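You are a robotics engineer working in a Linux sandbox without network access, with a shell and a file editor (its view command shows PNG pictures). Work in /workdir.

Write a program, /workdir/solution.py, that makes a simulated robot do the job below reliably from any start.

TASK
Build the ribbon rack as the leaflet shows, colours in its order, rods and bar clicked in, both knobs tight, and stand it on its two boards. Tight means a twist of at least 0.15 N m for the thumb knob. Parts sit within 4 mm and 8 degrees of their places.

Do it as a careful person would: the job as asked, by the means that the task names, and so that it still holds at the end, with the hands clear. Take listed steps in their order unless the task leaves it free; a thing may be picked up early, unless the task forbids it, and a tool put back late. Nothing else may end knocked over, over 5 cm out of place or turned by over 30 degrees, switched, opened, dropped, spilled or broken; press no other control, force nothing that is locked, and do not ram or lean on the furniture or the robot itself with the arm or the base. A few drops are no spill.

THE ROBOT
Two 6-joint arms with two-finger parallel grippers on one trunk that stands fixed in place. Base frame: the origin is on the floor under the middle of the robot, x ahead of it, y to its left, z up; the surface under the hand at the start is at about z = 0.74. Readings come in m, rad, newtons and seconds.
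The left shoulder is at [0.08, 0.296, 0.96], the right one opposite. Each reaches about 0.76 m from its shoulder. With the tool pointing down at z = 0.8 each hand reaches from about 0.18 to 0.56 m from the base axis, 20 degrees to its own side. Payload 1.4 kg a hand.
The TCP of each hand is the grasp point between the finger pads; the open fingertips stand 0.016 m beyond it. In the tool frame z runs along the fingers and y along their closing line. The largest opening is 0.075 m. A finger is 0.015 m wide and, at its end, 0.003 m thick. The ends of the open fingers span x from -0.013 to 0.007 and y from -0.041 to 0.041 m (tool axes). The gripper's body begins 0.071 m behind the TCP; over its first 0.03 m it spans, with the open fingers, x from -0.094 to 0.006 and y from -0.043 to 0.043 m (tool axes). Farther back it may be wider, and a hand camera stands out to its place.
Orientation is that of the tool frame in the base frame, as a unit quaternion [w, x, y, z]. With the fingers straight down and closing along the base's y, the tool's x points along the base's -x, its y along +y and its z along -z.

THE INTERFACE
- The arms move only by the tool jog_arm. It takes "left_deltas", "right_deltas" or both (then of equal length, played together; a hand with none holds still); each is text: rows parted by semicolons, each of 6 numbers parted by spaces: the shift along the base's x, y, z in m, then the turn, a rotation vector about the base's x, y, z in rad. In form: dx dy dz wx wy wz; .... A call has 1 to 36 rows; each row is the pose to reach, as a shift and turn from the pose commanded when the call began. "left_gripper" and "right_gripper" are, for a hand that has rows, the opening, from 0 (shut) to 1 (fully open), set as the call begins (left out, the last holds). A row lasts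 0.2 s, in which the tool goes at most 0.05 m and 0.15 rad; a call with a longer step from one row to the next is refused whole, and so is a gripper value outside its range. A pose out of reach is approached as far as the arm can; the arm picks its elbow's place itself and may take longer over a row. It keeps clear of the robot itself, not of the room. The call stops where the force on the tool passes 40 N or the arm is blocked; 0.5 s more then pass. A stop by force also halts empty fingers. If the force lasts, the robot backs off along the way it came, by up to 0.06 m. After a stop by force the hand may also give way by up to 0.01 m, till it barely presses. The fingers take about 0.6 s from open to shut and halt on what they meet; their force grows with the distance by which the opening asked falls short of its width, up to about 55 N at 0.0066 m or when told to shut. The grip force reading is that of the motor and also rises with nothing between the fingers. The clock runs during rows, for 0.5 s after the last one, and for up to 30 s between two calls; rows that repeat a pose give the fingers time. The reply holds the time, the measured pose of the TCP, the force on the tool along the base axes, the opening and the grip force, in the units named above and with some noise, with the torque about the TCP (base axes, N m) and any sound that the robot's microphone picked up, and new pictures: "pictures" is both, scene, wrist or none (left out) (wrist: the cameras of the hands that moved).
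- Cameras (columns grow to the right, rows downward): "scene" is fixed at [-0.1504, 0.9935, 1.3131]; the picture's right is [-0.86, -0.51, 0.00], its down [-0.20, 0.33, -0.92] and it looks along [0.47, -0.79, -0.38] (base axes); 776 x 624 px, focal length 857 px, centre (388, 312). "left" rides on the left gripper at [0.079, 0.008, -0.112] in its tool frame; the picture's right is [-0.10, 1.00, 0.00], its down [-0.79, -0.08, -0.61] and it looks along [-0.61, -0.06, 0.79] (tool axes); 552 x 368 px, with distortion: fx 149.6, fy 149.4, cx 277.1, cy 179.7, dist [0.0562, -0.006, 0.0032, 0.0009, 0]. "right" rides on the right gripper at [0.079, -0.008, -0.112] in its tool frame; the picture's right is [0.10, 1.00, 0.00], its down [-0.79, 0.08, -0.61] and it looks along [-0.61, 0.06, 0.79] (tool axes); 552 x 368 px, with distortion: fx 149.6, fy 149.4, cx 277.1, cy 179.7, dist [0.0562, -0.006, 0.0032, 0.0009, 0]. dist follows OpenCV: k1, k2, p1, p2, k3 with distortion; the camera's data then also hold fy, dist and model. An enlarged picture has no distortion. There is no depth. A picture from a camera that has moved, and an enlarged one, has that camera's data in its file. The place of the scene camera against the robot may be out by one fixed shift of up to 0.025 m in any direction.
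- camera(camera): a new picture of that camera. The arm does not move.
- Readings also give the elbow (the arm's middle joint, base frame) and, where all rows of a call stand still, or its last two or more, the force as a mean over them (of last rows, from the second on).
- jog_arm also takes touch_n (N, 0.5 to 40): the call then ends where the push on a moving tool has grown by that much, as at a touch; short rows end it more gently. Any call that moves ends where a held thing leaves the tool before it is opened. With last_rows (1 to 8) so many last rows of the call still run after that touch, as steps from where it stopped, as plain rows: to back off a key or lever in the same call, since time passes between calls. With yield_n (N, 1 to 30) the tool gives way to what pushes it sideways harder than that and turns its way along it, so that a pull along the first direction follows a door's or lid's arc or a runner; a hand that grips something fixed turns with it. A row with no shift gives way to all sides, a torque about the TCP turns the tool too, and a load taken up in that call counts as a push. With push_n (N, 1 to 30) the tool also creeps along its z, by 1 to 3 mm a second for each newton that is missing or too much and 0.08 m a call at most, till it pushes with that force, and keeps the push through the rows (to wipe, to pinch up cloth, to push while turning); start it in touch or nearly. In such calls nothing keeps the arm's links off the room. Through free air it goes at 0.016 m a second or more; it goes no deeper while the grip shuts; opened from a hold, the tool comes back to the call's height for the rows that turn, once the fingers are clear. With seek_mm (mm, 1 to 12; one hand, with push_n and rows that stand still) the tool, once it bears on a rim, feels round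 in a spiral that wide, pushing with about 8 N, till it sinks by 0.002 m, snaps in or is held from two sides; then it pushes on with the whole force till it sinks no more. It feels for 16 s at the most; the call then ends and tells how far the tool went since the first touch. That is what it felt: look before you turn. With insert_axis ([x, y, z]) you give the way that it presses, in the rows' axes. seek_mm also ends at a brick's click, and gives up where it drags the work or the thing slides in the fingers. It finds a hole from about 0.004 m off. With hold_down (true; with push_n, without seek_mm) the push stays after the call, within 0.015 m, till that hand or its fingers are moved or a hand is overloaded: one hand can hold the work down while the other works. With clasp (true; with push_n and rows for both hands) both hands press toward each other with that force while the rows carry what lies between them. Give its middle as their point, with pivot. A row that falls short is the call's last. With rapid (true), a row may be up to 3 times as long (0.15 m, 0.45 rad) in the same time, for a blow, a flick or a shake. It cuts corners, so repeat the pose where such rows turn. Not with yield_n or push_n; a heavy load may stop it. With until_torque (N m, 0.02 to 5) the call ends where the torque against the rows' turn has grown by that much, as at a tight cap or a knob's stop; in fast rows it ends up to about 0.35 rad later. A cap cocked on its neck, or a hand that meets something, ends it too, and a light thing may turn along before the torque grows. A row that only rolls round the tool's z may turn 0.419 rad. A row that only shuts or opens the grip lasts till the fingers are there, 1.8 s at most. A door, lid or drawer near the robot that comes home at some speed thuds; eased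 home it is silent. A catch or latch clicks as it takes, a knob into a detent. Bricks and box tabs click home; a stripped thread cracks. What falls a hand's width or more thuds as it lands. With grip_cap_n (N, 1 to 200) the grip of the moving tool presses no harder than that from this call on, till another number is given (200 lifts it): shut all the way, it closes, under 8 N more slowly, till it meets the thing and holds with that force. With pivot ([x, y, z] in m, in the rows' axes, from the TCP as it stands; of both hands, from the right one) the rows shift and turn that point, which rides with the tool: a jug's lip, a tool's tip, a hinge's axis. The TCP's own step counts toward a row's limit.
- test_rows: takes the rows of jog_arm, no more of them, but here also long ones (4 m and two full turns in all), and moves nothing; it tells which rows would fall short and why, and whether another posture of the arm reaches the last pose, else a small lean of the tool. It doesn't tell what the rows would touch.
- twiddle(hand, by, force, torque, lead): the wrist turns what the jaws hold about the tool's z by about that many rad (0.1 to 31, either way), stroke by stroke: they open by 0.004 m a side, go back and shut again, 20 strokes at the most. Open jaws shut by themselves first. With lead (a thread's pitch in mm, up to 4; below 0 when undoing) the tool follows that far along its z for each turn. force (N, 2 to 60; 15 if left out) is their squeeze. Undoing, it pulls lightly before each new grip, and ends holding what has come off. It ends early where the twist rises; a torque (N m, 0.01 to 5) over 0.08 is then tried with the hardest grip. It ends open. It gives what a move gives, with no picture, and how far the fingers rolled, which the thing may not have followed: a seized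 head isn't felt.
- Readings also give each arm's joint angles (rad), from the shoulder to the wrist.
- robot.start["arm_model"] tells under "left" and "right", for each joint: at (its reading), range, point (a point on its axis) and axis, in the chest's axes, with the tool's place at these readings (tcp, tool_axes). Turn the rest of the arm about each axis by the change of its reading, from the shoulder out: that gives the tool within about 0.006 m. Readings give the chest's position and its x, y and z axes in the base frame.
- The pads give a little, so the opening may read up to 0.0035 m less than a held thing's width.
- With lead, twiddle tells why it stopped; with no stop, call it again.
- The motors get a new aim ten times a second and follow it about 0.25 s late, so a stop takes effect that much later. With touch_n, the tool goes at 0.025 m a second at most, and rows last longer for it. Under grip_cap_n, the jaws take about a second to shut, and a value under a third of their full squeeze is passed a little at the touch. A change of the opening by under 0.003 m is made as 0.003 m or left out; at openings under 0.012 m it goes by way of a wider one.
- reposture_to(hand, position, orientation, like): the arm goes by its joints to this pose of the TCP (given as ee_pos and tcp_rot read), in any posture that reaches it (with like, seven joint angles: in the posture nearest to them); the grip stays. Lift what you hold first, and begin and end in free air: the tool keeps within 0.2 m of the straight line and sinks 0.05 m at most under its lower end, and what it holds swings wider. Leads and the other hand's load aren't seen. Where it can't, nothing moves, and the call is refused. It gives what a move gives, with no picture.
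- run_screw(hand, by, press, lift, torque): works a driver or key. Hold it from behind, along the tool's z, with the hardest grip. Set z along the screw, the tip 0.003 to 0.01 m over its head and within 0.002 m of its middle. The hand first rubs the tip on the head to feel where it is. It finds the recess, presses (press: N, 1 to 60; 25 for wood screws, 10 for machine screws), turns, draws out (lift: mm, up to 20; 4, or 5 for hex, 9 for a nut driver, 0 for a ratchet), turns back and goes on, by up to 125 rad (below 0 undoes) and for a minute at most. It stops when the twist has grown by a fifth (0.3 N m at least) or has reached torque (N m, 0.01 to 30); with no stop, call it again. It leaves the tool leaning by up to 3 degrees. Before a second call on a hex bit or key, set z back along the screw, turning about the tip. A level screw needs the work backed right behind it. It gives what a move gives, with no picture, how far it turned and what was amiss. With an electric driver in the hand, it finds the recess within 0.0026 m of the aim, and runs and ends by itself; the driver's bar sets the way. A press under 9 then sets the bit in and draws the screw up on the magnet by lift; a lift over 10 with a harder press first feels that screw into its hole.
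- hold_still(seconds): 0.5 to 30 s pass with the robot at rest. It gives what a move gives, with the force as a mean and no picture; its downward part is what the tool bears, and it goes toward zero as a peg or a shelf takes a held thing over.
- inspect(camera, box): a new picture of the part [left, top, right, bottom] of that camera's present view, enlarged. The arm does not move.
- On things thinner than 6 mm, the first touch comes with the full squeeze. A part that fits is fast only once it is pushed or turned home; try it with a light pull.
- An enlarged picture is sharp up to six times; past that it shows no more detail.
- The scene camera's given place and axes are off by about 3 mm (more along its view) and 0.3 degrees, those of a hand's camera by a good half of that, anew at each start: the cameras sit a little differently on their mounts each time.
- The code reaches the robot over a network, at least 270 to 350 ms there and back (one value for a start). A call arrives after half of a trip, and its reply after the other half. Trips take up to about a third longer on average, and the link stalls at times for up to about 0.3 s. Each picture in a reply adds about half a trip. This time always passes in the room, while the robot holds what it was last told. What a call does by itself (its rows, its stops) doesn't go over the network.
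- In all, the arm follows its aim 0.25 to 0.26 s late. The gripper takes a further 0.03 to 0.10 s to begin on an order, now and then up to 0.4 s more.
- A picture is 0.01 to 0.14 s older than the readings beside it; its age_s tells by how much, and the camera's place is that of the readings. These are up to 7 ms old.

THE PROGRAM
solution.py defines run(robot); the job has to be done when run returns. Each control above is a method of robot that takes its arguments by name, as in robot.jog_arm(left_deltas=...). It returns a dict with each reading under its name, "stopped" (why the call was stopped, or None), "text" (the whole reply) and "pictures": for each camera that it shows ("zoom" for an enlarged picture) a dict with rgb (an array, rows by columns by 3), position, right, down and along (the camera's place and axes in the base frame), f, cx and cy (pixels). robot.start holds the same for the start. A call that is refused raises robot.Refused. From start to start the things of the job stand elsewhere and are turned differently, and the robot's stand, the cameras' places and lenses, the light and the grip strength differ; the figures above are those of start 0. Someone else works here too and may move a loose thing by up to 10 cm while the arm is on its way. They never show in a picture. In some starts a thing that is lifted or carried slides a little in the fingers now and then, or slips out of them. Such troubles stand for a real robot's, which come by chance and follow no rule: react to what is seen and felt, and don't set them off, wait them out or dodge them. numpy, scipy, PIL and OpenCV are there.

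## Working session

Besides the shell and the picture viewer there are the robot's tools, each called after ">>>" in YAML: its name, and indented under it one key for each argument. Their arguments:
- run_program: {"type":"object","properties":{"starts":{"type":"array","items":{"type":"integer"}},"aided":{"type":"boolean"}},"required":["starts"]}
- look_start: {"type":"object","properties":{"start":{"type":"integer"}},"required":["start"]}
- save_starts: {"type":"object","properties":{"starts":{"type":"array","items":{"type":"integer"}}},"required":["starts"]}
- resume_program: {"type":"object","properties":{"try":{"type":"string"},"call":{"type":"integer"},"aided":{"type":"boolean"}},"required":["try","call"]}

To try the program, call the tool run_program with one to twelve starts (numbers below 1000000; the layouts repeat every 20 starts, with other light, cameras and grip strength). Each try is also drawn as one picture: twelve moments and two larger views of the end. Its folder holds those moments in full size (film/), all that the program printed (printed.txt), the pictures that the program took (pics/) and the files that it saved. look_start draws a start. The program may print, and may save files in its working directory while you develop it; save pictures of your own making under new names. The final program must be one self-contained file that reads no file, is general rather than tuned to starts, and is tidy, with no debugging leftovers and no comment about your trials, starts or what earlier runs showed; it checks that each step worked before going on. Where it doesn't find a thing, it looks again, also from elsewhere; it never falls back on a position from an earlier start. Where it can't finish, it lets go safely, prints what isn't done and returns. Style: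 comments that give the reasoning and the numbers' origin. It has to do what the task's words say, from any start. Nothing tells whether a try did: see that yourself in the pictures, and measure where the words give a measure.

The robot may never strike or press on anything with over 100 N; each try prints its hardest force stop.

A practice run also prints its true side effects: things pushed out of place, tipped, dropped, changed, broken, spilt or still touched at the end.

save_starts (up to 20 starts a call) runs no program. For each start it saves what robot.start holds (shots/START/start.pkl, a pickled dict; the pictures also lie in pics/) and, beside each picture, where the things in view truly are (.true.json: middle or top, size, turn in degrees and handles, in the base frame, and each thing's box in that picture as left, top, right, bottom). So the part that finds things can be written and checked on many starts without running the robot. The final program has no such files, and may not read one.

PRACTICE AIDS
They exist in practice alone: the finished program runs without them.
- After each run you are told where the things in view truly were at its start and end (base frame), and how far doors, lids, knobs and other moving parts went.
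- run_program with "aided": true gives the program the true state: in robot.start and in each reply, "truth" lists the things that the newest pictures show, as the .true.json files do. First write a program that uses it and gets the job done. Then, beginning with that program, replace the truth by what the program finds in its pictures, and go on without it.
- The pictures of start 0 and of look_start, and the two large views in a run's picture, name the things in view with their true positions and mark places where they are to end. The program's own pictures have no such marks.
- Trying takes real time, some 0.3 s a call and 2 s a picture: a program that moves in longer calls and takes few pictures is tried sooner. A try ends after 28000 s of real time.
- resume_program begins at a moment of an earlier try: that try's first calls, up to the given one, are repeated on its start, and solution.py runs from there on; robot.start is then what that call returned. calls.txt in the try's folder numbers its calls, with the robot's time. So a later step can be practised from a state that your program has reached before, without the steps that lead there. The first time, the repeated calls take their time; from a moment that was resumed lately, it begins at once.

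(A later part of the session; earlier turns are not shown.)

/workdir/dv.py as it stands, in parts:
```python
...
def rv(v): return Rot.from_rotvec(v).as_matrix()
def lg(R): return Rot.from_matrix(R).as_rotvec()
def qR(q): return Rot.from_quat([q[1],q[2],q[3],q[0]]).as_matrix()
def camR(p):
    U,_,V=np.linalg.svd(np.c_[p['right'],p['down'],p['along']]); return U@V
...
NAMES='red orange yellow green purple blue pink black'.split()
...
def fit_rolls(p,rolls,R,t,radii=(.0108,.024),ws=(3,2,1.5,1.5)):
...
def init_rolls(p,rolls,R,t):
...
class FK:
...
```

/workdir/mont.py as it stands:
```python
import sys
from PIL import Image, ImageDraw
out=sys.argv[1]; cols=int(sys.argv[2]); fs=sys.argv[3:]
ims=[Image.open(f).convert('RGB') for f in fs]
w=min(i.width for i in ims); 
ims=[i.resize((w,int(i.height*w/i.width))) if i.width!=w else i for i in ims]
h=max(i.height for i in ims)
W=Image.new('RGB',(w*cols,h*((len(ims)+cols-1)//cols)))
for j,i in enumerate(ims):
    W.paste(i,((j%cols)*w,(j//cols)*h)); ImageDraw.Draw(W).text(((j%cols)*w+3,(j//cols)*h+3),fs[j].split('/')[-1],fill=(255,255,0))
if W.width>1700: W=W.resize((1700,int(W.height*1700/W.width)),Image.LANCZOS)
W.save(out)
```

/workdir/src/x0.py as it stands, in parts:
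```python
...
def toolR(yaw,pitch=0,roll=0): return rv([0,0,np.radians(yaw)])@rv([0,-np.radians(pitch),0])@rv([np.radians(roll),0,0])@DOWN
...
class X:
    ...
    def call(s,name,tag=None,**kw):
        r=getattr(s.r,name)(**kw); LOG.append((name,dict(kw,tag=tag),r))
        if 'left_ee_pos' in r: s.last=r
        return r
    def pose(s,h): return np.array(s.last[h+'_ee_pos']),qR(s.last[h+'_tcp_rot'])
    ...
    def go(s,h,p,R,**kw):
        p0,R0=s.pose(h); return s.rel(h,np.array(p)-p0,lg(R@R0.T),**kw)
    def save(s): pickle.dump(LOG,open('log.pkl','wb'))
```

```bash
cd /workdir; ls runs
```

```text
002_start4
003_start6
004_start4
005_start14
005_start16
005_start6
```

```bash
cd /workdir; cat > a2.py <<'E'
from dv import *
import sys
out={}
for st in (6,14,16):
    L=pickle.load(open(f'runs/005_start{st}/log.pkl','rb'))
    rolls=np.array([t['centre'][:2]+[t['foot_top_z'][1]] for t in L[0][2]['truth'] if t['name']=='ribbon roll'])
    c=rolls[:,:2].mean(0); yaw=np.radians([t['yaw'] for t in L[0][2]['truth'] if t['name']=='ribbon roll'][0]+90)
    Q=rv([0,0,yaw])[:2,:2]; loc=(rolls[:,:2]-c)@Q; g=np.c_[(np.round(loc[:,0]/.082-.5)+.5)*.082,np.sign(loc[:,1])*.042]
    a=np.arctan2((g[:,0]*(rolls[:,1]-c[1])-g[:,1]*(rolls[:,0]-c[0])).sum(),(g*(rolls[:,:2]-c)).sum()); new=g@rv([0,0,a])[:2,:2].T+c
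    print(abs(new-rolls[:,:2]).max()); rolls[:,:2]=new
    D=[];C=None
    for name,kw,r in L:
        if 'left_ee_pos' in r: last=r
        for k,p in r.get('pictures',{}).items():
            if k in('left','zoom'):
                R,t=camR(p),p['position']
                R1,t1=init_rolls(p,rolls,R,t) if k=='left' else (R1,t1)
                R1,t1,rad,res,n=fit_rolls(p,rolls,R1,t1)
                e=np.array(last['left_ee_pos']); e1=t1+R1@R.T@(e-t); q=np.array(last['left_joint angles'])[[0,1,3,4,5,6]]
                D.append((k,q,lg(R1@R.T),e1-e,res,n,rad,R,t,e,qR(last['left_tcp_rot'])))
    out[st]=(D,FK(L[0][2],'left'))
pickle.dump(out,open('w/a2.pkl','wb'))
E
python3 a2.py; cat > a3.py <<'E'
from dv import *
out=pickle.load(open('w/a2.pkl','rb'))
for st,(D,fk) in out.items():
    print('==',st)
    for a,b in zip(D,D[1:]):
        if b[0]=='zoom': print('  zoom-plain',np.degrees(b[2]-a[2]),(b[3]-a[3])*1e3,a[6]*1e3,b[6]*1e3,'%.2f %.2f'%(a[4],b[4]))
    D=[d for d in D if d[0]=='left' and d[4]<.3 and d[5]>400]
    print(len(D),'rot mean',np.degrees(np.mean([d[2] for d in D],0)),'sd',np.degrees(np.std([d[2] for d in D],0)),'pos',np.mean([d[3] for d in D],0)*1e3,np.std([d[3] for d in D],0)*1e3)
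    print(' fk vs reading',np.abs([fk.fk(d[1])[0]-d[9] for d in D]).max(0)*1e3)
    for model in ('j','jt','jtb','jtbg'):
        A=[];y=[]
        for d in D:
            p,R,J,P=fk.fk(d[1]); cols=[J]
            if 't' in model: cols.append(np.block([[R,0*R],[0*R,R]]))
            if 'b' in model: I=np.eye(3); r=p-P[0]; cols.append(np.block([[I,np.cross(I,r).T],[0*I,I]]))
            if 'g' in model: cols.append((J*(J[2]/.3))[:,1:5])
            A.append(np.concatenate(cols,1)); y.append(np.r_[d[3],d[2]])
        w=np.r_[[1/.0007]*3,[1/.004]*3]; A=np.array(A); y=np.array(y); n=A.shape[2]
        pr=np.r_[[.03]*6,[.003]*3,[.03]*3,[.003]*3,[.01]*3,[.01]*4][:n]
        x=np.linalg.lstsq(np.r_[(A*w[:,None]).reshape(-1,n),np.diag(1/pr)],np.r_[(y*w).ravel(),np.zeros(n)],rcond=None)[0]
        r=y-A@x; print(' ',model,'res',r[:,:3].std(0)*1e3,np.degrees(r[:,3:].std(0)),'j',np.degrees(x[:6]),'t',x[6:9]*1e3,np.degrees(x[9:12]),'b',x[12:15]*1e3,np.degrees(x[15:]))
E
python3 a3.py
```

```text
0.00039899048955766014
0.00033503639034190846
0.0003390082745737544
== 6
  zoom-plain [-0.03  0.22  0.01] [0.56 0.12 0.03] [11.26 23.54] [11.12 23.78] 0.13 0.09
  zoom-plain [-0.18  0.11  0.05] [0.33 0.63 0.1 ] [11.36 23.13] [11.19 23.69] 0.16 0.11
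  zoom-plain [ 0.15 -0.17  0.06] [-0.24 -0.57 -0.56] [11.34 23.55] [11.15 23.78] 0.10 0.08
  zoom-plain [-0.24  0.1   0.03] [0.26 0.85 0.06] [11.45 23.06] [11.21 23.67] 0.16 0.09
  zoom-plain [ 0.13 -0.    0.  ] [ 0.04 -0.33  0.12] [11.34 23.35] [11.16 23.73] 0.15 0.09
  zoom-plain [0.2  0.06 0.04] [-0.03 -0.41  0.44] [11.35 23.25] [11.16 23.72] 0.21 0.12
19 rot mean [-1.17  2.86 -3.47] sd [0.65 0.87 0.24] pos [-2.32  2.08 -3.96] [2.43 2.6  1.87]
 fk vs reading [0.61 0.46 0.51]
  j res [0.9  2.02 1.52] [0.27 0.21 0.11] j [-1.08  1.56 -0.75  1.13 -2.11 -4.56] t [] [] b [] []
  jt res [0.81 1.56 1.48] [0.25 0.2  0.1 ] j [-1.    1.69 -1.46  1.67 -1.91 -2.48] t [2.18 1.87 2.17] [0.21 0.14 2.  ] b [] []
  jtb res [0.55 0.93 0.39] [0.23 0.19 0.11] j [-0.62  0.09  0.3   2.06 -2.4  -2.32] t [1.75 1.96 0.22] [0.12 0.03 1.83] b [10.21  0.6  -4.4 ] [ 0.28 -0.5   0.07]
  jtbg res [0.5  0.91 0.4 ] [0.2  0.13 0.11] j [-0.58  0.38 -0.14  2.11 -2.33 -2.3 ] t [2.27 1.98 2.13] [0.12 0.07 1.8 ] b [ 9.69  0.72 -2.48] [ 0.22 -0.57  0.06  0.06 -0.33 -0.76 -0.7 ]
== 14
  zoom-plain [-0.13  0.47 -0.04] [1.08 0.41 0.03] [11.52 23.25] [11.25 23.68] 0.10 0.08
  zoom-plain [-0.26  0.04  0.  ] [0.03 0.89 0.05] [11.52 22.96] [11.26 23.59] 0.21 0.12
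  zoom-plain [-0.33  0.51 -0.24] [0.99 1.16 1.25] [11.37 23.18] [11.18 23.68] 0.12 0.09
  zoom-plain [-0.34  0.1  -0.01] [0.21 1.17 0.01] [11.62 22.81] [11.29 23.57] 0.18 0.11
  zoom-plain [0.19 0.02 0.03] [ 0.13 -0.45 -0.  ] [11.54 23.04] [11.24 23.63] 0.18 0.09
  zoom-plain [0.38 0.03 0.12] [ 0.29 -0.74  0.06] [11.57 23.15] [11.24 23.63] 0.23 0.14
20 rot mean [0.24 2.84 1.73] sd [0.52 0.46 0.18] pos [ 0.32  4.97 -4.27] [1.39 1.98 1.81]
 fk vs reading [0.53 0.5  0.72]
  j res [1.33 1.97 1.94] [0.39 0.32 0.12] j [-1.16  2.41 -1.78  2.18 -0.42  0.76] t [] [] b [] []
  jt res [0.92 1.94 1.9 ] [0.36 0.29 0.1 ] j [-1.22  2.34 -1.85  2.48 -0.21  0.54] t [-0.51 -1.57  0.8 ] [ 0.41 -0.06 -0.15] b [] []
  jtb res [0.52 1.03 0.39] [0.28 0.2  0.11] j [-0.15  0.1   0.78  2.69 -0.71  1.02] t [-0.48 -1.26 -0.28] [ 0.12 -0.21 -0.71] b [14.79  3.15 -3.61] [ 0.14 -0.48  0.02]
  jtbg res [0.47 1.01 0.35] [0.24 0.14 0.11] j [-0.17  0.85  0.17  2.83 -0.64  1.01] t [ 0.12 -1.23  1.86] [ 0.14 -0.18 -0.7 ] b [13.73  3.15 -1.67] [ 0.09 -0.55  0.02  0.45 -0.31 -0.88 -0.82]
== 16
  zoom-plain [0.05 0.08 0.05] [ 0.24 -0.06 -0.  ] [11.13 23.72] [11.06 23.84] 0.08 0.07
  zoom-plain [-0.07  0.   -0.  ] [-0.05  0.32  0.08] [11.21 23.46] [11.1  23.81] 0.14 0.07
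  zoom-plain [ 0.09  0.29 -0.09] [ 0.7  -0.13  0.52] [11.15 23.67] [11.07 23.84] 0.10 0.07
  zoom-plain [-0.1   0.03  0.02] [0.   0.41 0.1 ] [11.22 23.41] [11.1  23.81] 0.14 0.08
  zoom-plain [ 0.05 -0.01  0.  ] [-0.05 -0.13  0.07] [11.2  23.56] [11.09 23.82] 0.10 0.06
  zoom-plain [ 0.06 -0.03 -0.01] [-0.01 -0.06  0.11] [11.3 23.5] [11.12 23.81] 0.14 0.08
17 rot mean [ 0.83 -2.7   0.61] sd [0.33 0.28 0.15] pos [ 2.45 -0.34 -2.55] [0.93 3.13 1.71]
 fk vs reading [0.73 0.43 0.34]
  j res [0.88 2.76 1.34] [0.22 0.18 0.11] j [ 0.65 -1.55  2.19 -3.07  1.29  1.24] t [] [] b [] []
  jt res [0.59 0.67 1.29] [0.18 0.17 0.11] j [ 0.7  -1.95  2.58 -2.82  1.19  0.73] t [-3.86 -0.61  0.81] [ 0.03 -0.3  -0.57] b [] []
  jtb res [0.31 0.45 0.35] [0.16 0.15 0.11] j [ 0.36 -0.1   0.49 -2.15  1.02  0.58] t [-3.86 -0.55  1.01] [ 0.1  -0.24 -0.44] b [-6.97 -0.17 -2.46] [ 0.18 -0.57 -0.04]
  jtbg res [0.26 0.44 0.33] [0.13 0.12 0.11] j [ 0.38 -0.36  0.62 -2.08  1.    0.58] t [-3.62 -0.52  2.01] [ 0.07 -0.21 -0.45] b [-6.47 -0.13 -1.71] [ 0.18 -0.64 -0.04 -0.25  0.1  -0.72 -0.52]
```

```bash
cd /workdir; cat >> src/x0.py <<'E'
def camR(p):
    U,_,V=np.linalg.svd(np.c_[p['right'],p['down'],p['along']]); return U@V
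def zoom(x,h,P,k,tag=None):
    p=x.r.start['pictures'][h]; e0,R0=np.array(x.r.start[h+'_ee_pos']),qR(x.r.start[h+'_tcp_rot']); e,R=x.pose(h)
    c=camR(p).T@(e0+R0@R.T@(np.array(P)-e)-p['position']); a,b=c[:2]/c[2]; r=a*a+b*b; g=1+r*(p['dist'][0]+r*p['dist'][1])
    u,v=p['f']*a*g+p['cx'],p['f']*b*g+p['cy']; w,hh=276/k,184/k
    u=np.clip(u,w,552-w); v=np.clip(v,hh,368-hh)
    return x.call('inspect',tag=tag,camera=h,box=[int(u-w),int(v-hh),int(u+w),int(v+hh)])
E
cat > src/e3.py <<'E'
def run(robot):
    x=X(robot); h='right'
    T={}
    for t in robot.start['truth']: T.setdefault(t['name'],[]).append(np.array(t['centre']))
    x.go('left',[.3,.25,.98],toolR(0,20),pictures='wrist')
    x.go(h,[.3,-.25,.98],toolR(0,20),pictures='wrist')
    x.call('inspect',camera=h,box=[138,0,414,184])
    rod=max(T['reel rod'],key=lambda c:c[1]); bar=T['guide bar'][0]
    x.go(h,rod+[-.06,0,.11],toolR(0,20),pictures='wrist')
    zoom(x,h,rod,2.5)
    x.go(h,rod+[-.045,0,.05],toolR(0,20),left_gripper=None) if 0 else x.go(h,rod+[-.045,0,.06],toolR(0,20),right_gripper=.4,hold=2)
    zoom(x,h,rod,2.2)
    zoom(x,h,rod+[0,0,.045],6); zoom(x,h,bar+[0,0,.045],6); zoom(x,h,rod+[0,0,-.05],6)
    cb=T['closing board'][0]
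    x.go(h,cb+[0.06,0,.10],toolR(0,0),right_gripper=1)
    zoom(x,h,cb,1.6); zoom(x,h,cb+[-.013,0,0],6)
    k=min(T['thumb knob'],key=lambda c:c[0])
    x.go(h,np.r_[k[:2],.85],toolR(0,0)); x.go(h,np.r_[k[:2]+[-.03,0],.79],toolR(0,35))
    zoom(x,h,k,6)
    e,R=x.pose(h)
    zoom(x,h,e+R@[0,0,.01],4); zoom(x,h,e+R@[0,.04,0.005],6)
    b=T['rack end board'][0]
    x.go('left',b+[0.04,0,.2],toolR(0,10)); x.go('left',b+[0.04,0,.11],toolR(0,10))
    zoom(x,'left',b,1.8); zoom(x,'left',b,6)
    x.save()
E
cat src/x0.py src/e3.py > solution.py
```

```text
(no output)
```

>>> run_program:
  starts: [14]
  aided: true

```text
start 14: the program ran to its end; ended at 24 s after 22 calls; force stops 0; side effects: none; picture: runs/006_start14/film.png
truly, at the start (base frame, m): rack end board middle [0.343, 0.007, 0.747], turned -67.0 degrees; closing board middle [0.307, -0.209, 0.751], turned -88.0 degrees; ribbon roll middle [0.311, 0.169, 0.753], turned -90.0 degrees; ribbon roll middle [0.475, 0.252, 0.755], turned -90.0 degrees; ribbon roll middle [0.229, 0.253, 0.756], turned -90.0 degrees; ribbon roll middle [0.393, 0.168, 0.757], turned -90.0 degrees; ribbon roll middle [0.311, 0.253, 0.757], turned -90.0 degrees; ribbon roll middle [0.229, 0.169, 0.756], turned -90.0 degrees; ribbon roll middle [0.393, 0.252, 0.755], turned -90.0 degrees; ribbon roll middle [0.475, 0.168, 0.753], turned -90.0 degrees; reel rod middle [0.454, -0.242, 0.81], turned -88.0 degrees; thumb knob middle [0.289, -0.419, 0.747], turned -146.0 degrees; reel rod middle [0.455, -0.297, 0.81], turned -88.0 degrees; thumb knob middle [0.514, -0.342, 0.747], turned -72.0 degrees; guide bar middle [0.452, -0.187, 0.804], turned -88.0 degrees; reel tray middle [0.352, 0.211, 0.745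], turned -90.0 degrees
truly, at the end (base frame, m): rack end board middle [0.343, 0.007, 0.747], turned -67.0 degrees; closing board middle [0.307, -0.209, 0.751], turned -88.0 degrees; ribbon roll middle [0.311, 0.169, 0.753], turned -90.0 degrees; ribbon roll middle [0.475, 0.252, 0.755], turned -90.0 degrees; ribbon roll middle [0.229, 0.253, 0.756], turned -90.0 degrees; ribbon roll middle [0.393, 0.168, 0.757], turned -90.0 degrees; ribbon roll middle [0.311, 0.253, 0.757], turned -90.0 degrees; ribbon roll middle [0.229, 0.169, 0.756], turned -90.0 degrees; ribbon roll middle [0.393, 0.252, 0.755], turned -90.0 degrees; ribbon roll middle [0.475, 0.168, 0.753], turned -90.0 degrees; reel rod middle [0.454, -0.242, 0.81], turned -88.0 degrees; reel rod middle [0.455, -0.297, 0.81], turned -88.0 degrees; thumb knob middle [0.514, -0.342, 0.747], turned -72.0 degrees; guide bar middle [0.452, -0.187, 0.804], turned -88.0 degrees; rod tray middle [0.342, -0.245, 0.749], turned -88.0 degrees; reel tray middle [0.352, 0.211, 0.745], turned -90.0 degrees
```

```bash
cd /workdir; d=$(ls -d runs/* | tail -1); cd $d/pics; ls *.png | tr '\n' ' '; python3 /workdir/mont.py /workdir/w/m.png 3 $(ls *.png | grep -v ^000)
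```

```text
000_left.png 000_right.png 000_scene.png 001_left.png 002_right.png 003_zoom.png 004_right.png 006_zoom.png 008_zoom.png 009_zoom.png 010_zoom.png 011_zoom.png 014_zoom.png 015_zoom.png 019_zoom.png 020_zoom.png 021_zoom.png 025_zoom.png 026_zoom.png 
```

View /workdir/w/m.png

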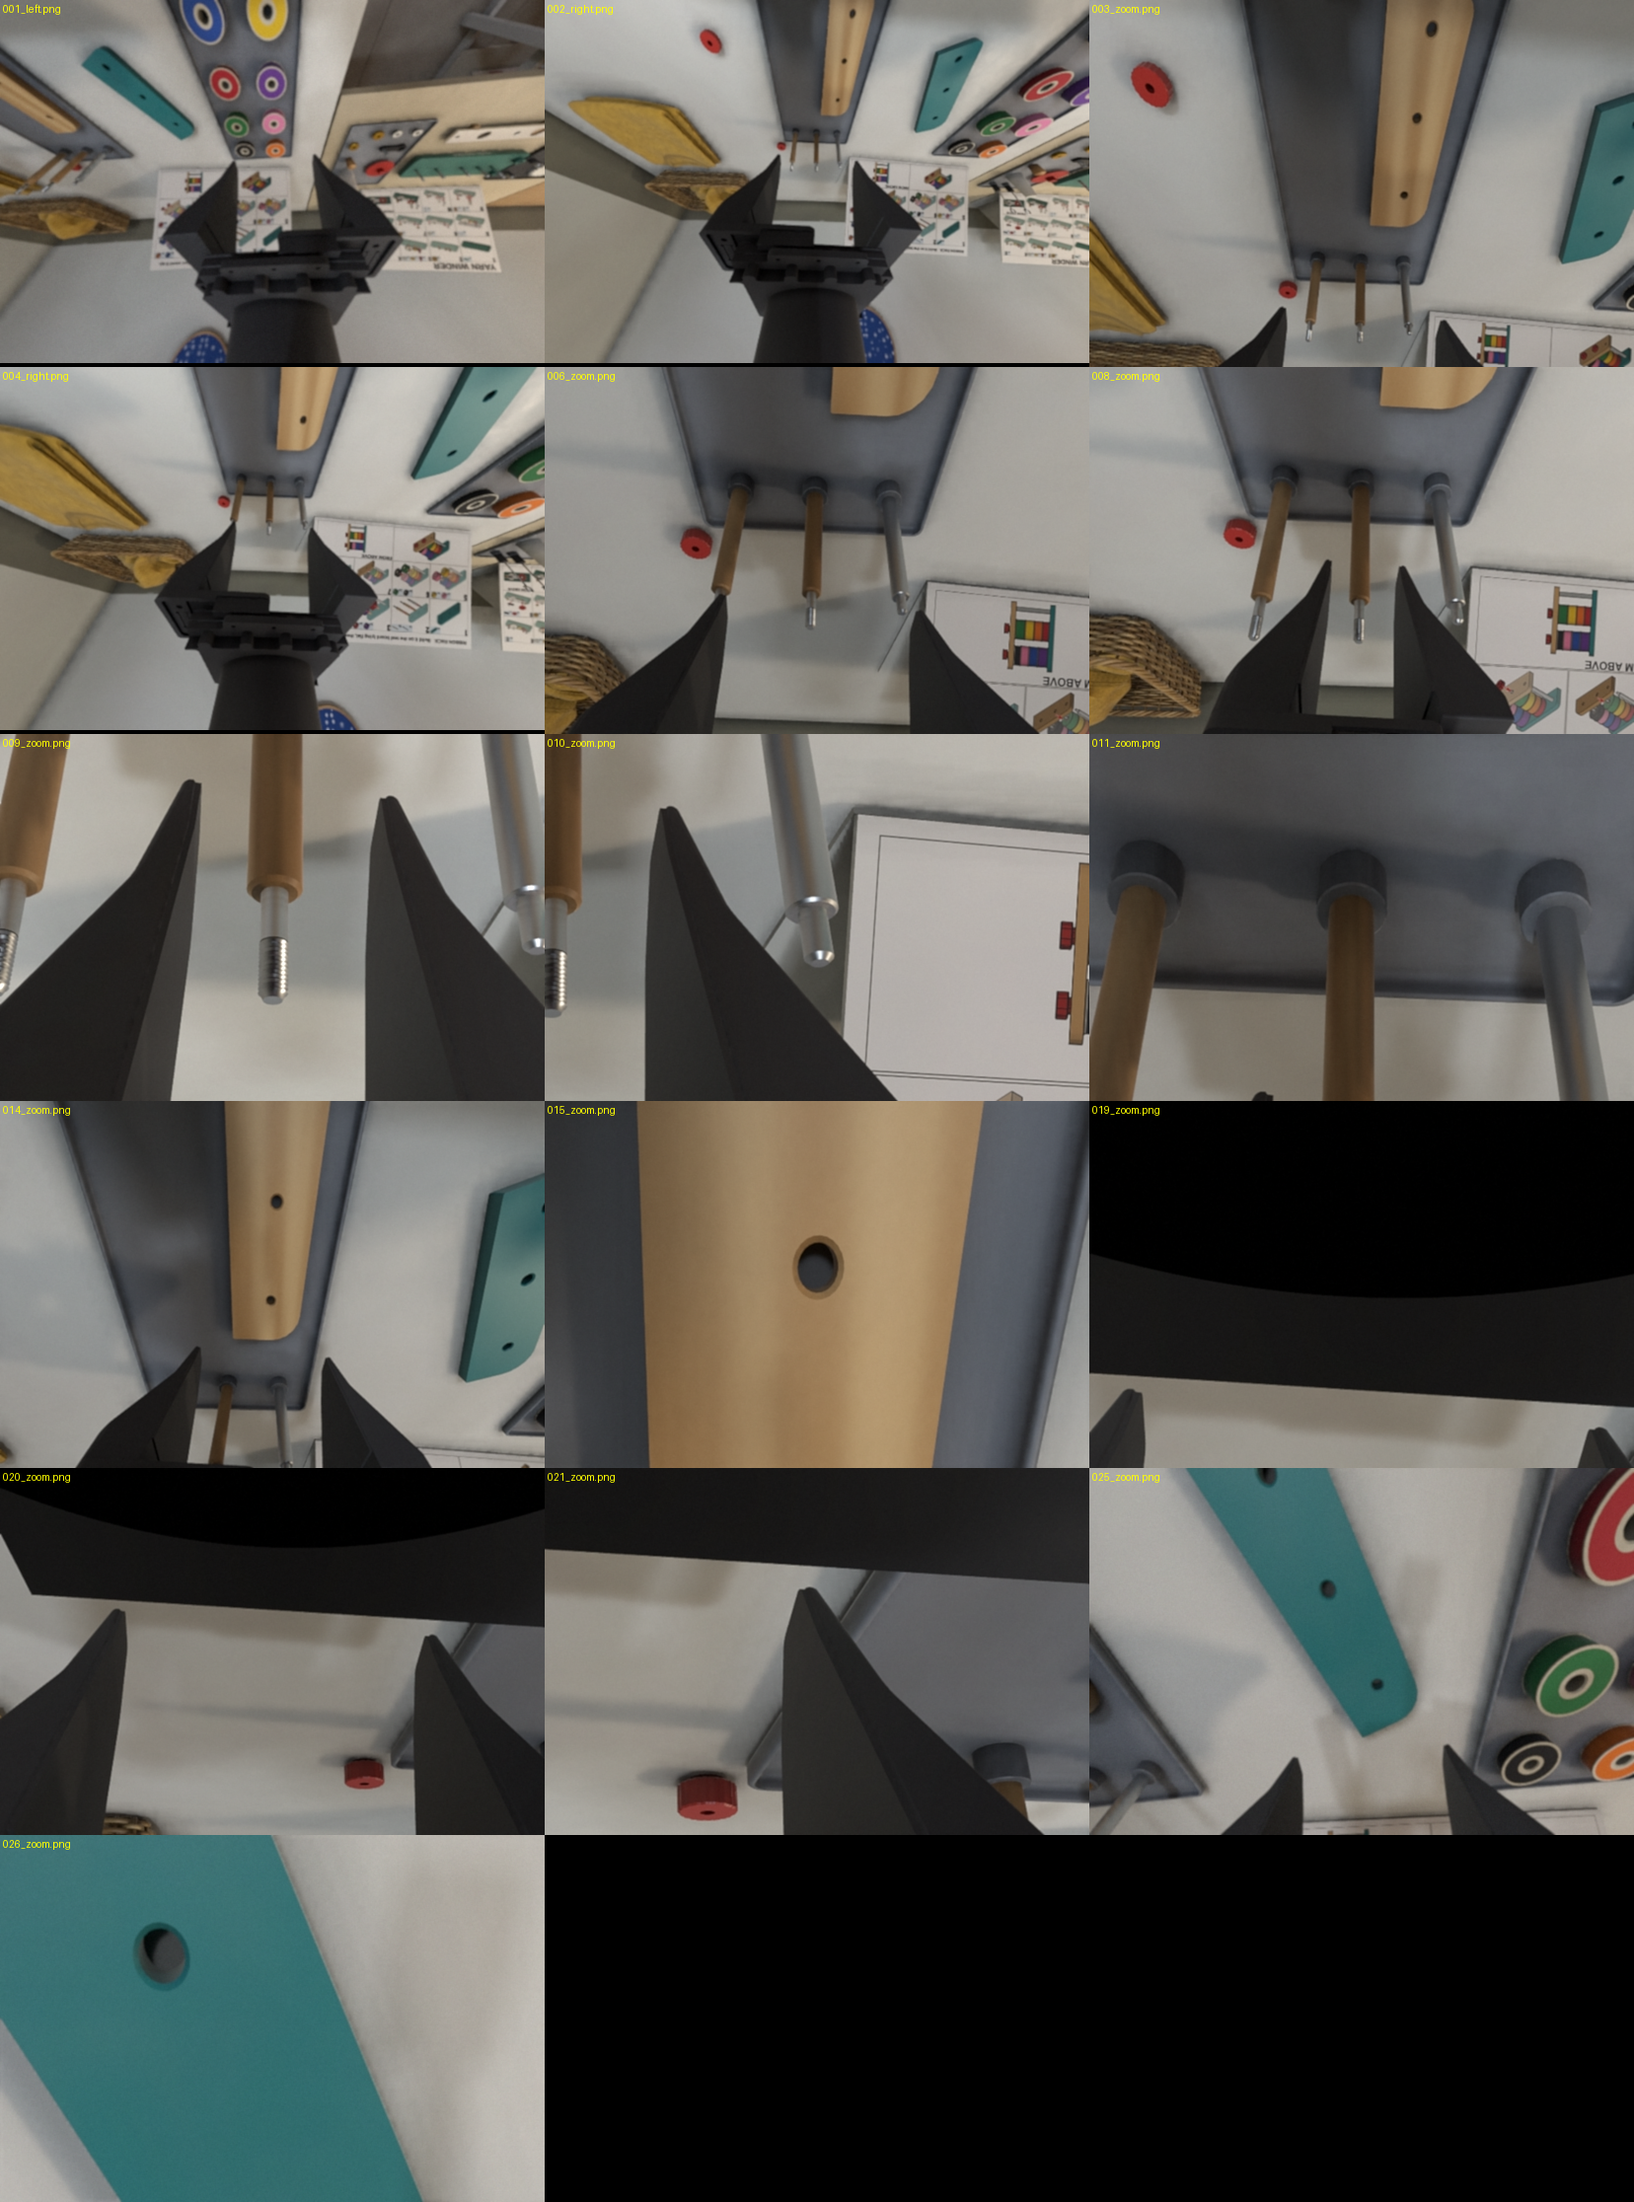

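```bash
cd /workdir; cat > src/a_head.py <<'E'
"""Builds the ribbon rack and stands it up.

The arms' readings are off by degrees and millimetres, while the fits allow about one millimetre. So every part is
matched edge by edge in enlarged pictures of the hand cameras, and one Kalman filter learns from these matches where
the parts are, how they lie in the fingers and how each arm's readings err.
"""
import cv2
import numpy as np
from scipy.ndimage import gaussian_filter1d, map_coordinates
from scipy.spatial import ConvexHull
from scipy.spatial.transform import Rotation

MM = 0.001
DEG = np.pi / 180
UP = np.array([0.0, 0.0, 1.0])
TABLE = 0.74            # given; an error in it is taken up by the arms' estimated offsets
TRAY = TABLE + 4 * MM   # floor of both trays


class Trouble(Exception):
    """A step could not be done, even after trying again."""


# ---------------------------------------------------------------------------------------------------------------------
# Poses are 4 x 4 matrices. A twist is a small shift and turn (6 numbers) along the base axes.

def turn(vector):
    return Rotation.from_rotvec(vector).as_matrix()


def turn_of(matrix):
    return Rotation.from_matrix(matrix).as_rotvec()


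def pose(position=(0, 0, 0), axes=None):
    result = np.eye(4)
    result[:3, 3] = position
    if axes is not None:
        result[:3, :3] = axes
    return result


def inverse(frame):
    return pose(-frame[:3, :3].T @ frame[:3, 3], frame[:3, :3].T)


def put(frame, points):
    return np.asarray(points) @ frame[:3, :3].T + frame[:3, 3]


def nudged(frame, twist):
    return pose(frame[:3, 3] + twist[:3], turn(twist[3:]) @ frame[:3, :3])


def shifted(frame, shift):
    return pose(frame[:3, 3] + shift, frame[:3, :3])


def twist_between(start, end):
    return np.r_[end[:3, 3] - start[:3, 3], turn_of(end[:3, :3] @ start[:3, :3].T)]


def lever(offset):
    """Matrix that restates a twist for a point that lies `offset` away."""
    result = np.eye(6)
    result[:3, 3:] = np.cross(np.eye(3), offset).T
    return result


def squared_up(matrix):
    """Nearest true rotation to a matrix of rounded axes."""
    left, _, right = np.linalg.svd(matrix)
    return left @ right


def unit(vectors):
    return vectors / np.maximum(np.linalg.norm(vectors, axis=-1, keepdims=True), 1e-12)


def wrapped(angle):
    return (angle + np.pi) % (2 * np.pi) - np.pi


def yaw_of(direction):
    return np.arctan2(direction[1], direction[0])


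def angle_between(a, b):
    return np.arctan2(np.linalg.norm(np.cross(a, b)), np.dot(a, b))


def swing(start, end):
    """Shortest rotation that takes one direction to another."""
    return turn(unit(np.cross(start, end)) * angle_between(start, end))


def tool_axes(yaw, pitch=0.0):
    """Fingers down, camera looking toward `yaw`; `pitch` leans the fingertips that way."""
    return turn(yaw * UP) @ turn([0, -pitch, 0]) @ np.diag([-1.0, 1.0, -1.0])


def doubt(across, along, tilt, spin):
    """Standard deviations of a pose in its own axes: mm across and along its z, degrees across and about its z."""
    return np.array([across * MM, across * MM, along * MM, tilt * DEG, tilt * DEG, spin * DEG])


E
cat > src/b_belief.py <<'E'
# ---------------------------------------------------------------------------------------------------------------------
# What is known, and how well.

class Belief:
    """Kalman filter over the errors of all its members, which keep their own best estimates."""

    def __init__(self, size=192):
        self.cov = np.zeros((size, size))
        self.members = []
        self.used = 0

    def enrol(self, member, sigma):
        slot = slice(self.used, self.used + len(sigma))
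        self.used = slot.stop
        self.cov[slot, slot] = np.diag(np.square(sigma))
        self.members.append(member)
        return slot

    def learn(self, sway, weight, pull):
        """Takes in a measurement of sway @ errors, given as its inverse covariance and that times its value."""
        spread = self.cov @ sway.T
        gain = spread @ np.linalg.inv(np.eye(len(pull)) + weight @ sway @ spread)
        step = gain @ pull
        self.cov -= gain @ weight @ spread.T
        self.cov = (self.cov + self.cov.T) / 2
        for member in self.members:
            member.correct(step[member.slot])


class Frame:
    """An uncertain pose that rides on a parent: an arm, another frame, or the table (None)."""

    def __init__(self, belief, parent=None, local=None, sigma=np.zeros(6)):
        self.belief = belief
        self.parent = parent
        self.local = pose() if local is None else local
        self.slot = belief.enrol(self, sigma)

    @property
    def pose(self):
        return self.local if self.parent is None else self.parent.pose @ self.local

    @property
    def position(self):
        return self.pose[:3, 3]

    @property
    def axis(self):
        return self.pose[:3, 2]

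    def sway(self, point):
        """How the filter's errors move this frame, as a twist at `point`."""
        result = np.zeros((6, len(self.belief.cov))) if self.parent is None else self.parent.sway(point)
        here = self.pose
        result[:, self.slot] += lever(point - here[:3, 3]) @ np.kron(np.eye(2), here[:3, :3])
        return result

    def correct(self, step):
        self.local = self.local @ pose(step[:3], turn(step[3:]))

    def loosen(self, sigma):
        """It may have moved by about this much since it was last seen."""
        self.belief.cov[self.slot, self.slot] += np.diag(np.square(sigma))

    def assume(self, parent, local, sigma):
        """Forgets the estimate and starts from this one."""
        self.parent, self.local = parent, local
        self.belief.cov[self.slot, :] = 0
        self.belief.cov[:, self.slot] = 0
        self.loosen(sigma)

    def attach(self, parent):
        """Rides on another parent from now on; what is known of its pose carries over."""
        here = self.pose
        sway = self.sway(here[:3, 3])
        if parent is not None:
            sway -= parent.sway(here[:3, 3])
        change = np.eye(len(self.belief.cov))
        change[self.slot] = np.kron(np.eye(2), here[:3, :3].T) @ sway
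        self.belief.cov = change @ self.belief.cov @ change.T
        self.parent, self.local = parent, here if parent is None else inverse(parent.pose) @ here


E
cat > a4.py <<'E'
from dv import *
import colorsys
# colour statistics of the parts' top faces in the start pictures
S={}
for i in range(20):
    d=pickle.load(open(f'shots/{i}/start.pkl','rb'))
    p=d['pictures']['left']; T=json.load(open(f'shots/{i}/pics/000_left.true.json'))['things']
    for c in ('left','right'):
        p=d['pictures'][c]; rgb=p['rgb'].astype(np.float32); hsv=cv2.cvtColor(rgb/255,cv2.COLOR_RGB2HSV)
        m=(hsv[...,2]>np.percentile(hsv[...,2],60))&(hsv[...,1]<.3); m[200:]=False
        w=np.median(rgb[m],0); S.setdefault('white',[]).append(np.r_[w/w.mean()*100,w.mean()]); rgb*=w.mean()/w; hsv=cv2.cvtColor(rgb/255,cv2.COLOR_RGB2HSV)
        T=json.load(open(f'shots/{i}/pics/000_{c}.true.json'))['things']; n=0
        rolls=[t for t in T if t['name']=='ribbon roll']
        for t in T:
            name=t['name']
            if name=='ribbon roll':
                if len(rolls)<8 or c=='right': continue
                name=NAMES[n]; n+=1
            if 'tray' in name: continue
            l,tp,r,b=t['box']; px=hsv[max(tp,0):b+1,max(l,0):r+1].reshape(-1,3)
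            if len(px)<30: continue
            px=px[(px[:,1]>.3)&(px[:,2]>.2)]
            if len(px)<12: continue
            hh=(px[:,0]+20)%360-20; h=np.median(hh); px=px[abs(hh-h)<12]
            if len(px): S.setdefault(name,[]).append([h,np.median(px[:,1])*100,np.median(px[:,2])*255,0])
for k,v in S.items(): print(k,len(v),*[np.percentile(v,q,0).round(0) for q in (0,10,50,90,100)])
E
python3 a4.py
```

```text
Traceback (most recent call last):
  File "/workdir/a4.py", line 20, in <module>
    l,tp,r,b=t['box']; px=hsv[max(tp,0):b+1,max(l,0):r+1].reshape(-1,3)
             ~^^^^^^^
KeyError: 'box'
```

```bash
cd /workdir; sed -i "s/if 'tray' in name: continue/if 'tray' in name or 'box' not in t: continue/" a4.py; python3 a4.py
```

```text
white 40 [ 97.  98.  89. 135.] [101.  99.  91. 150.] [105. 101.  95. 166.] [108. 102.  98. 189.] [112. 103. 104. 221.]
rack end board 40 [180.  37.  82.   0.] [182.  41.  95.   0.] [185.  54. 106.   0.] [189.  59. 125.   0.] [192.  61. 152.   0.]
closing board 40 [32. 34. 88.  0.] [ 32.  36. 118.   0.] [ 34.  38. 147.   0.] [ 35.  40. 168.   0.] [ 39.  42. 189.   0.]
red 20 [ -5.  47. 115.   0.] [ -5.  57. 121.   0.] [ -3.  65. 141.   0.] [ -0.  66. 162.   0.] [  3.  68. 192.   0.]
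orange 19 [20. 38. 68.  0.] [ 21.  49. 133.   0.] [ 22.  55. 165.   0.] [ 24.  64. 187.   0.] [ 25.  69. 219.   0.]
yellow 20 [ 46.  56. 135.   0.] [ 47.  64. 159.   0.] [ 48.  68. 177.   0.] [ 50.  72. 199.   0.] [ 52.  73. 243.   0.]
green 20 [122.  34.  76.   0.] [128.  39.  81.   0.] [134.  47.  98.   0.] [139.  49. 116.   0.] [140.  52. 137.   0.]
purple 20 [262.  40.  90.   0.] [265.  48. 100.   0.] [269.  51. 131.   0.] [273.  53. 148.   0.] [278.  53. 184.   0.]
blue 20 [223.  50.  96.   0.] [224.  59. 107.   0.] [225.  63. 127.   0.] [226.  65. 152.   0.] [226.  66. 192.   0.]
pink 20 [-16.  34. 143.   0.] [323.  34. 153.   0.] [333.  37. 178.   0.] [337.  39. 208.   0.] [337.  39. 236.   0.]
reel rod 54 [27. 32. 65.  0.] [29. 35. 82.  0.] [30. 39. 93.  0.] [ 32.  43. 114.   0.] [ 38.  50. 149.   0.]
thumb knob 72 [-2. 41. 54.  0.] [ 0. 53. 85.  0.] [  2.  63. 111.   0.] [  5.  66. 141.   0.] [190.  77. 158.   0.]
guide bar 20 [27. 37. 61.  0.] [28. 37. 68.  0.] [30. 42. 80.  0.] [ 32.  45. 113.   0.] [184.  46. 120.   0.]
```

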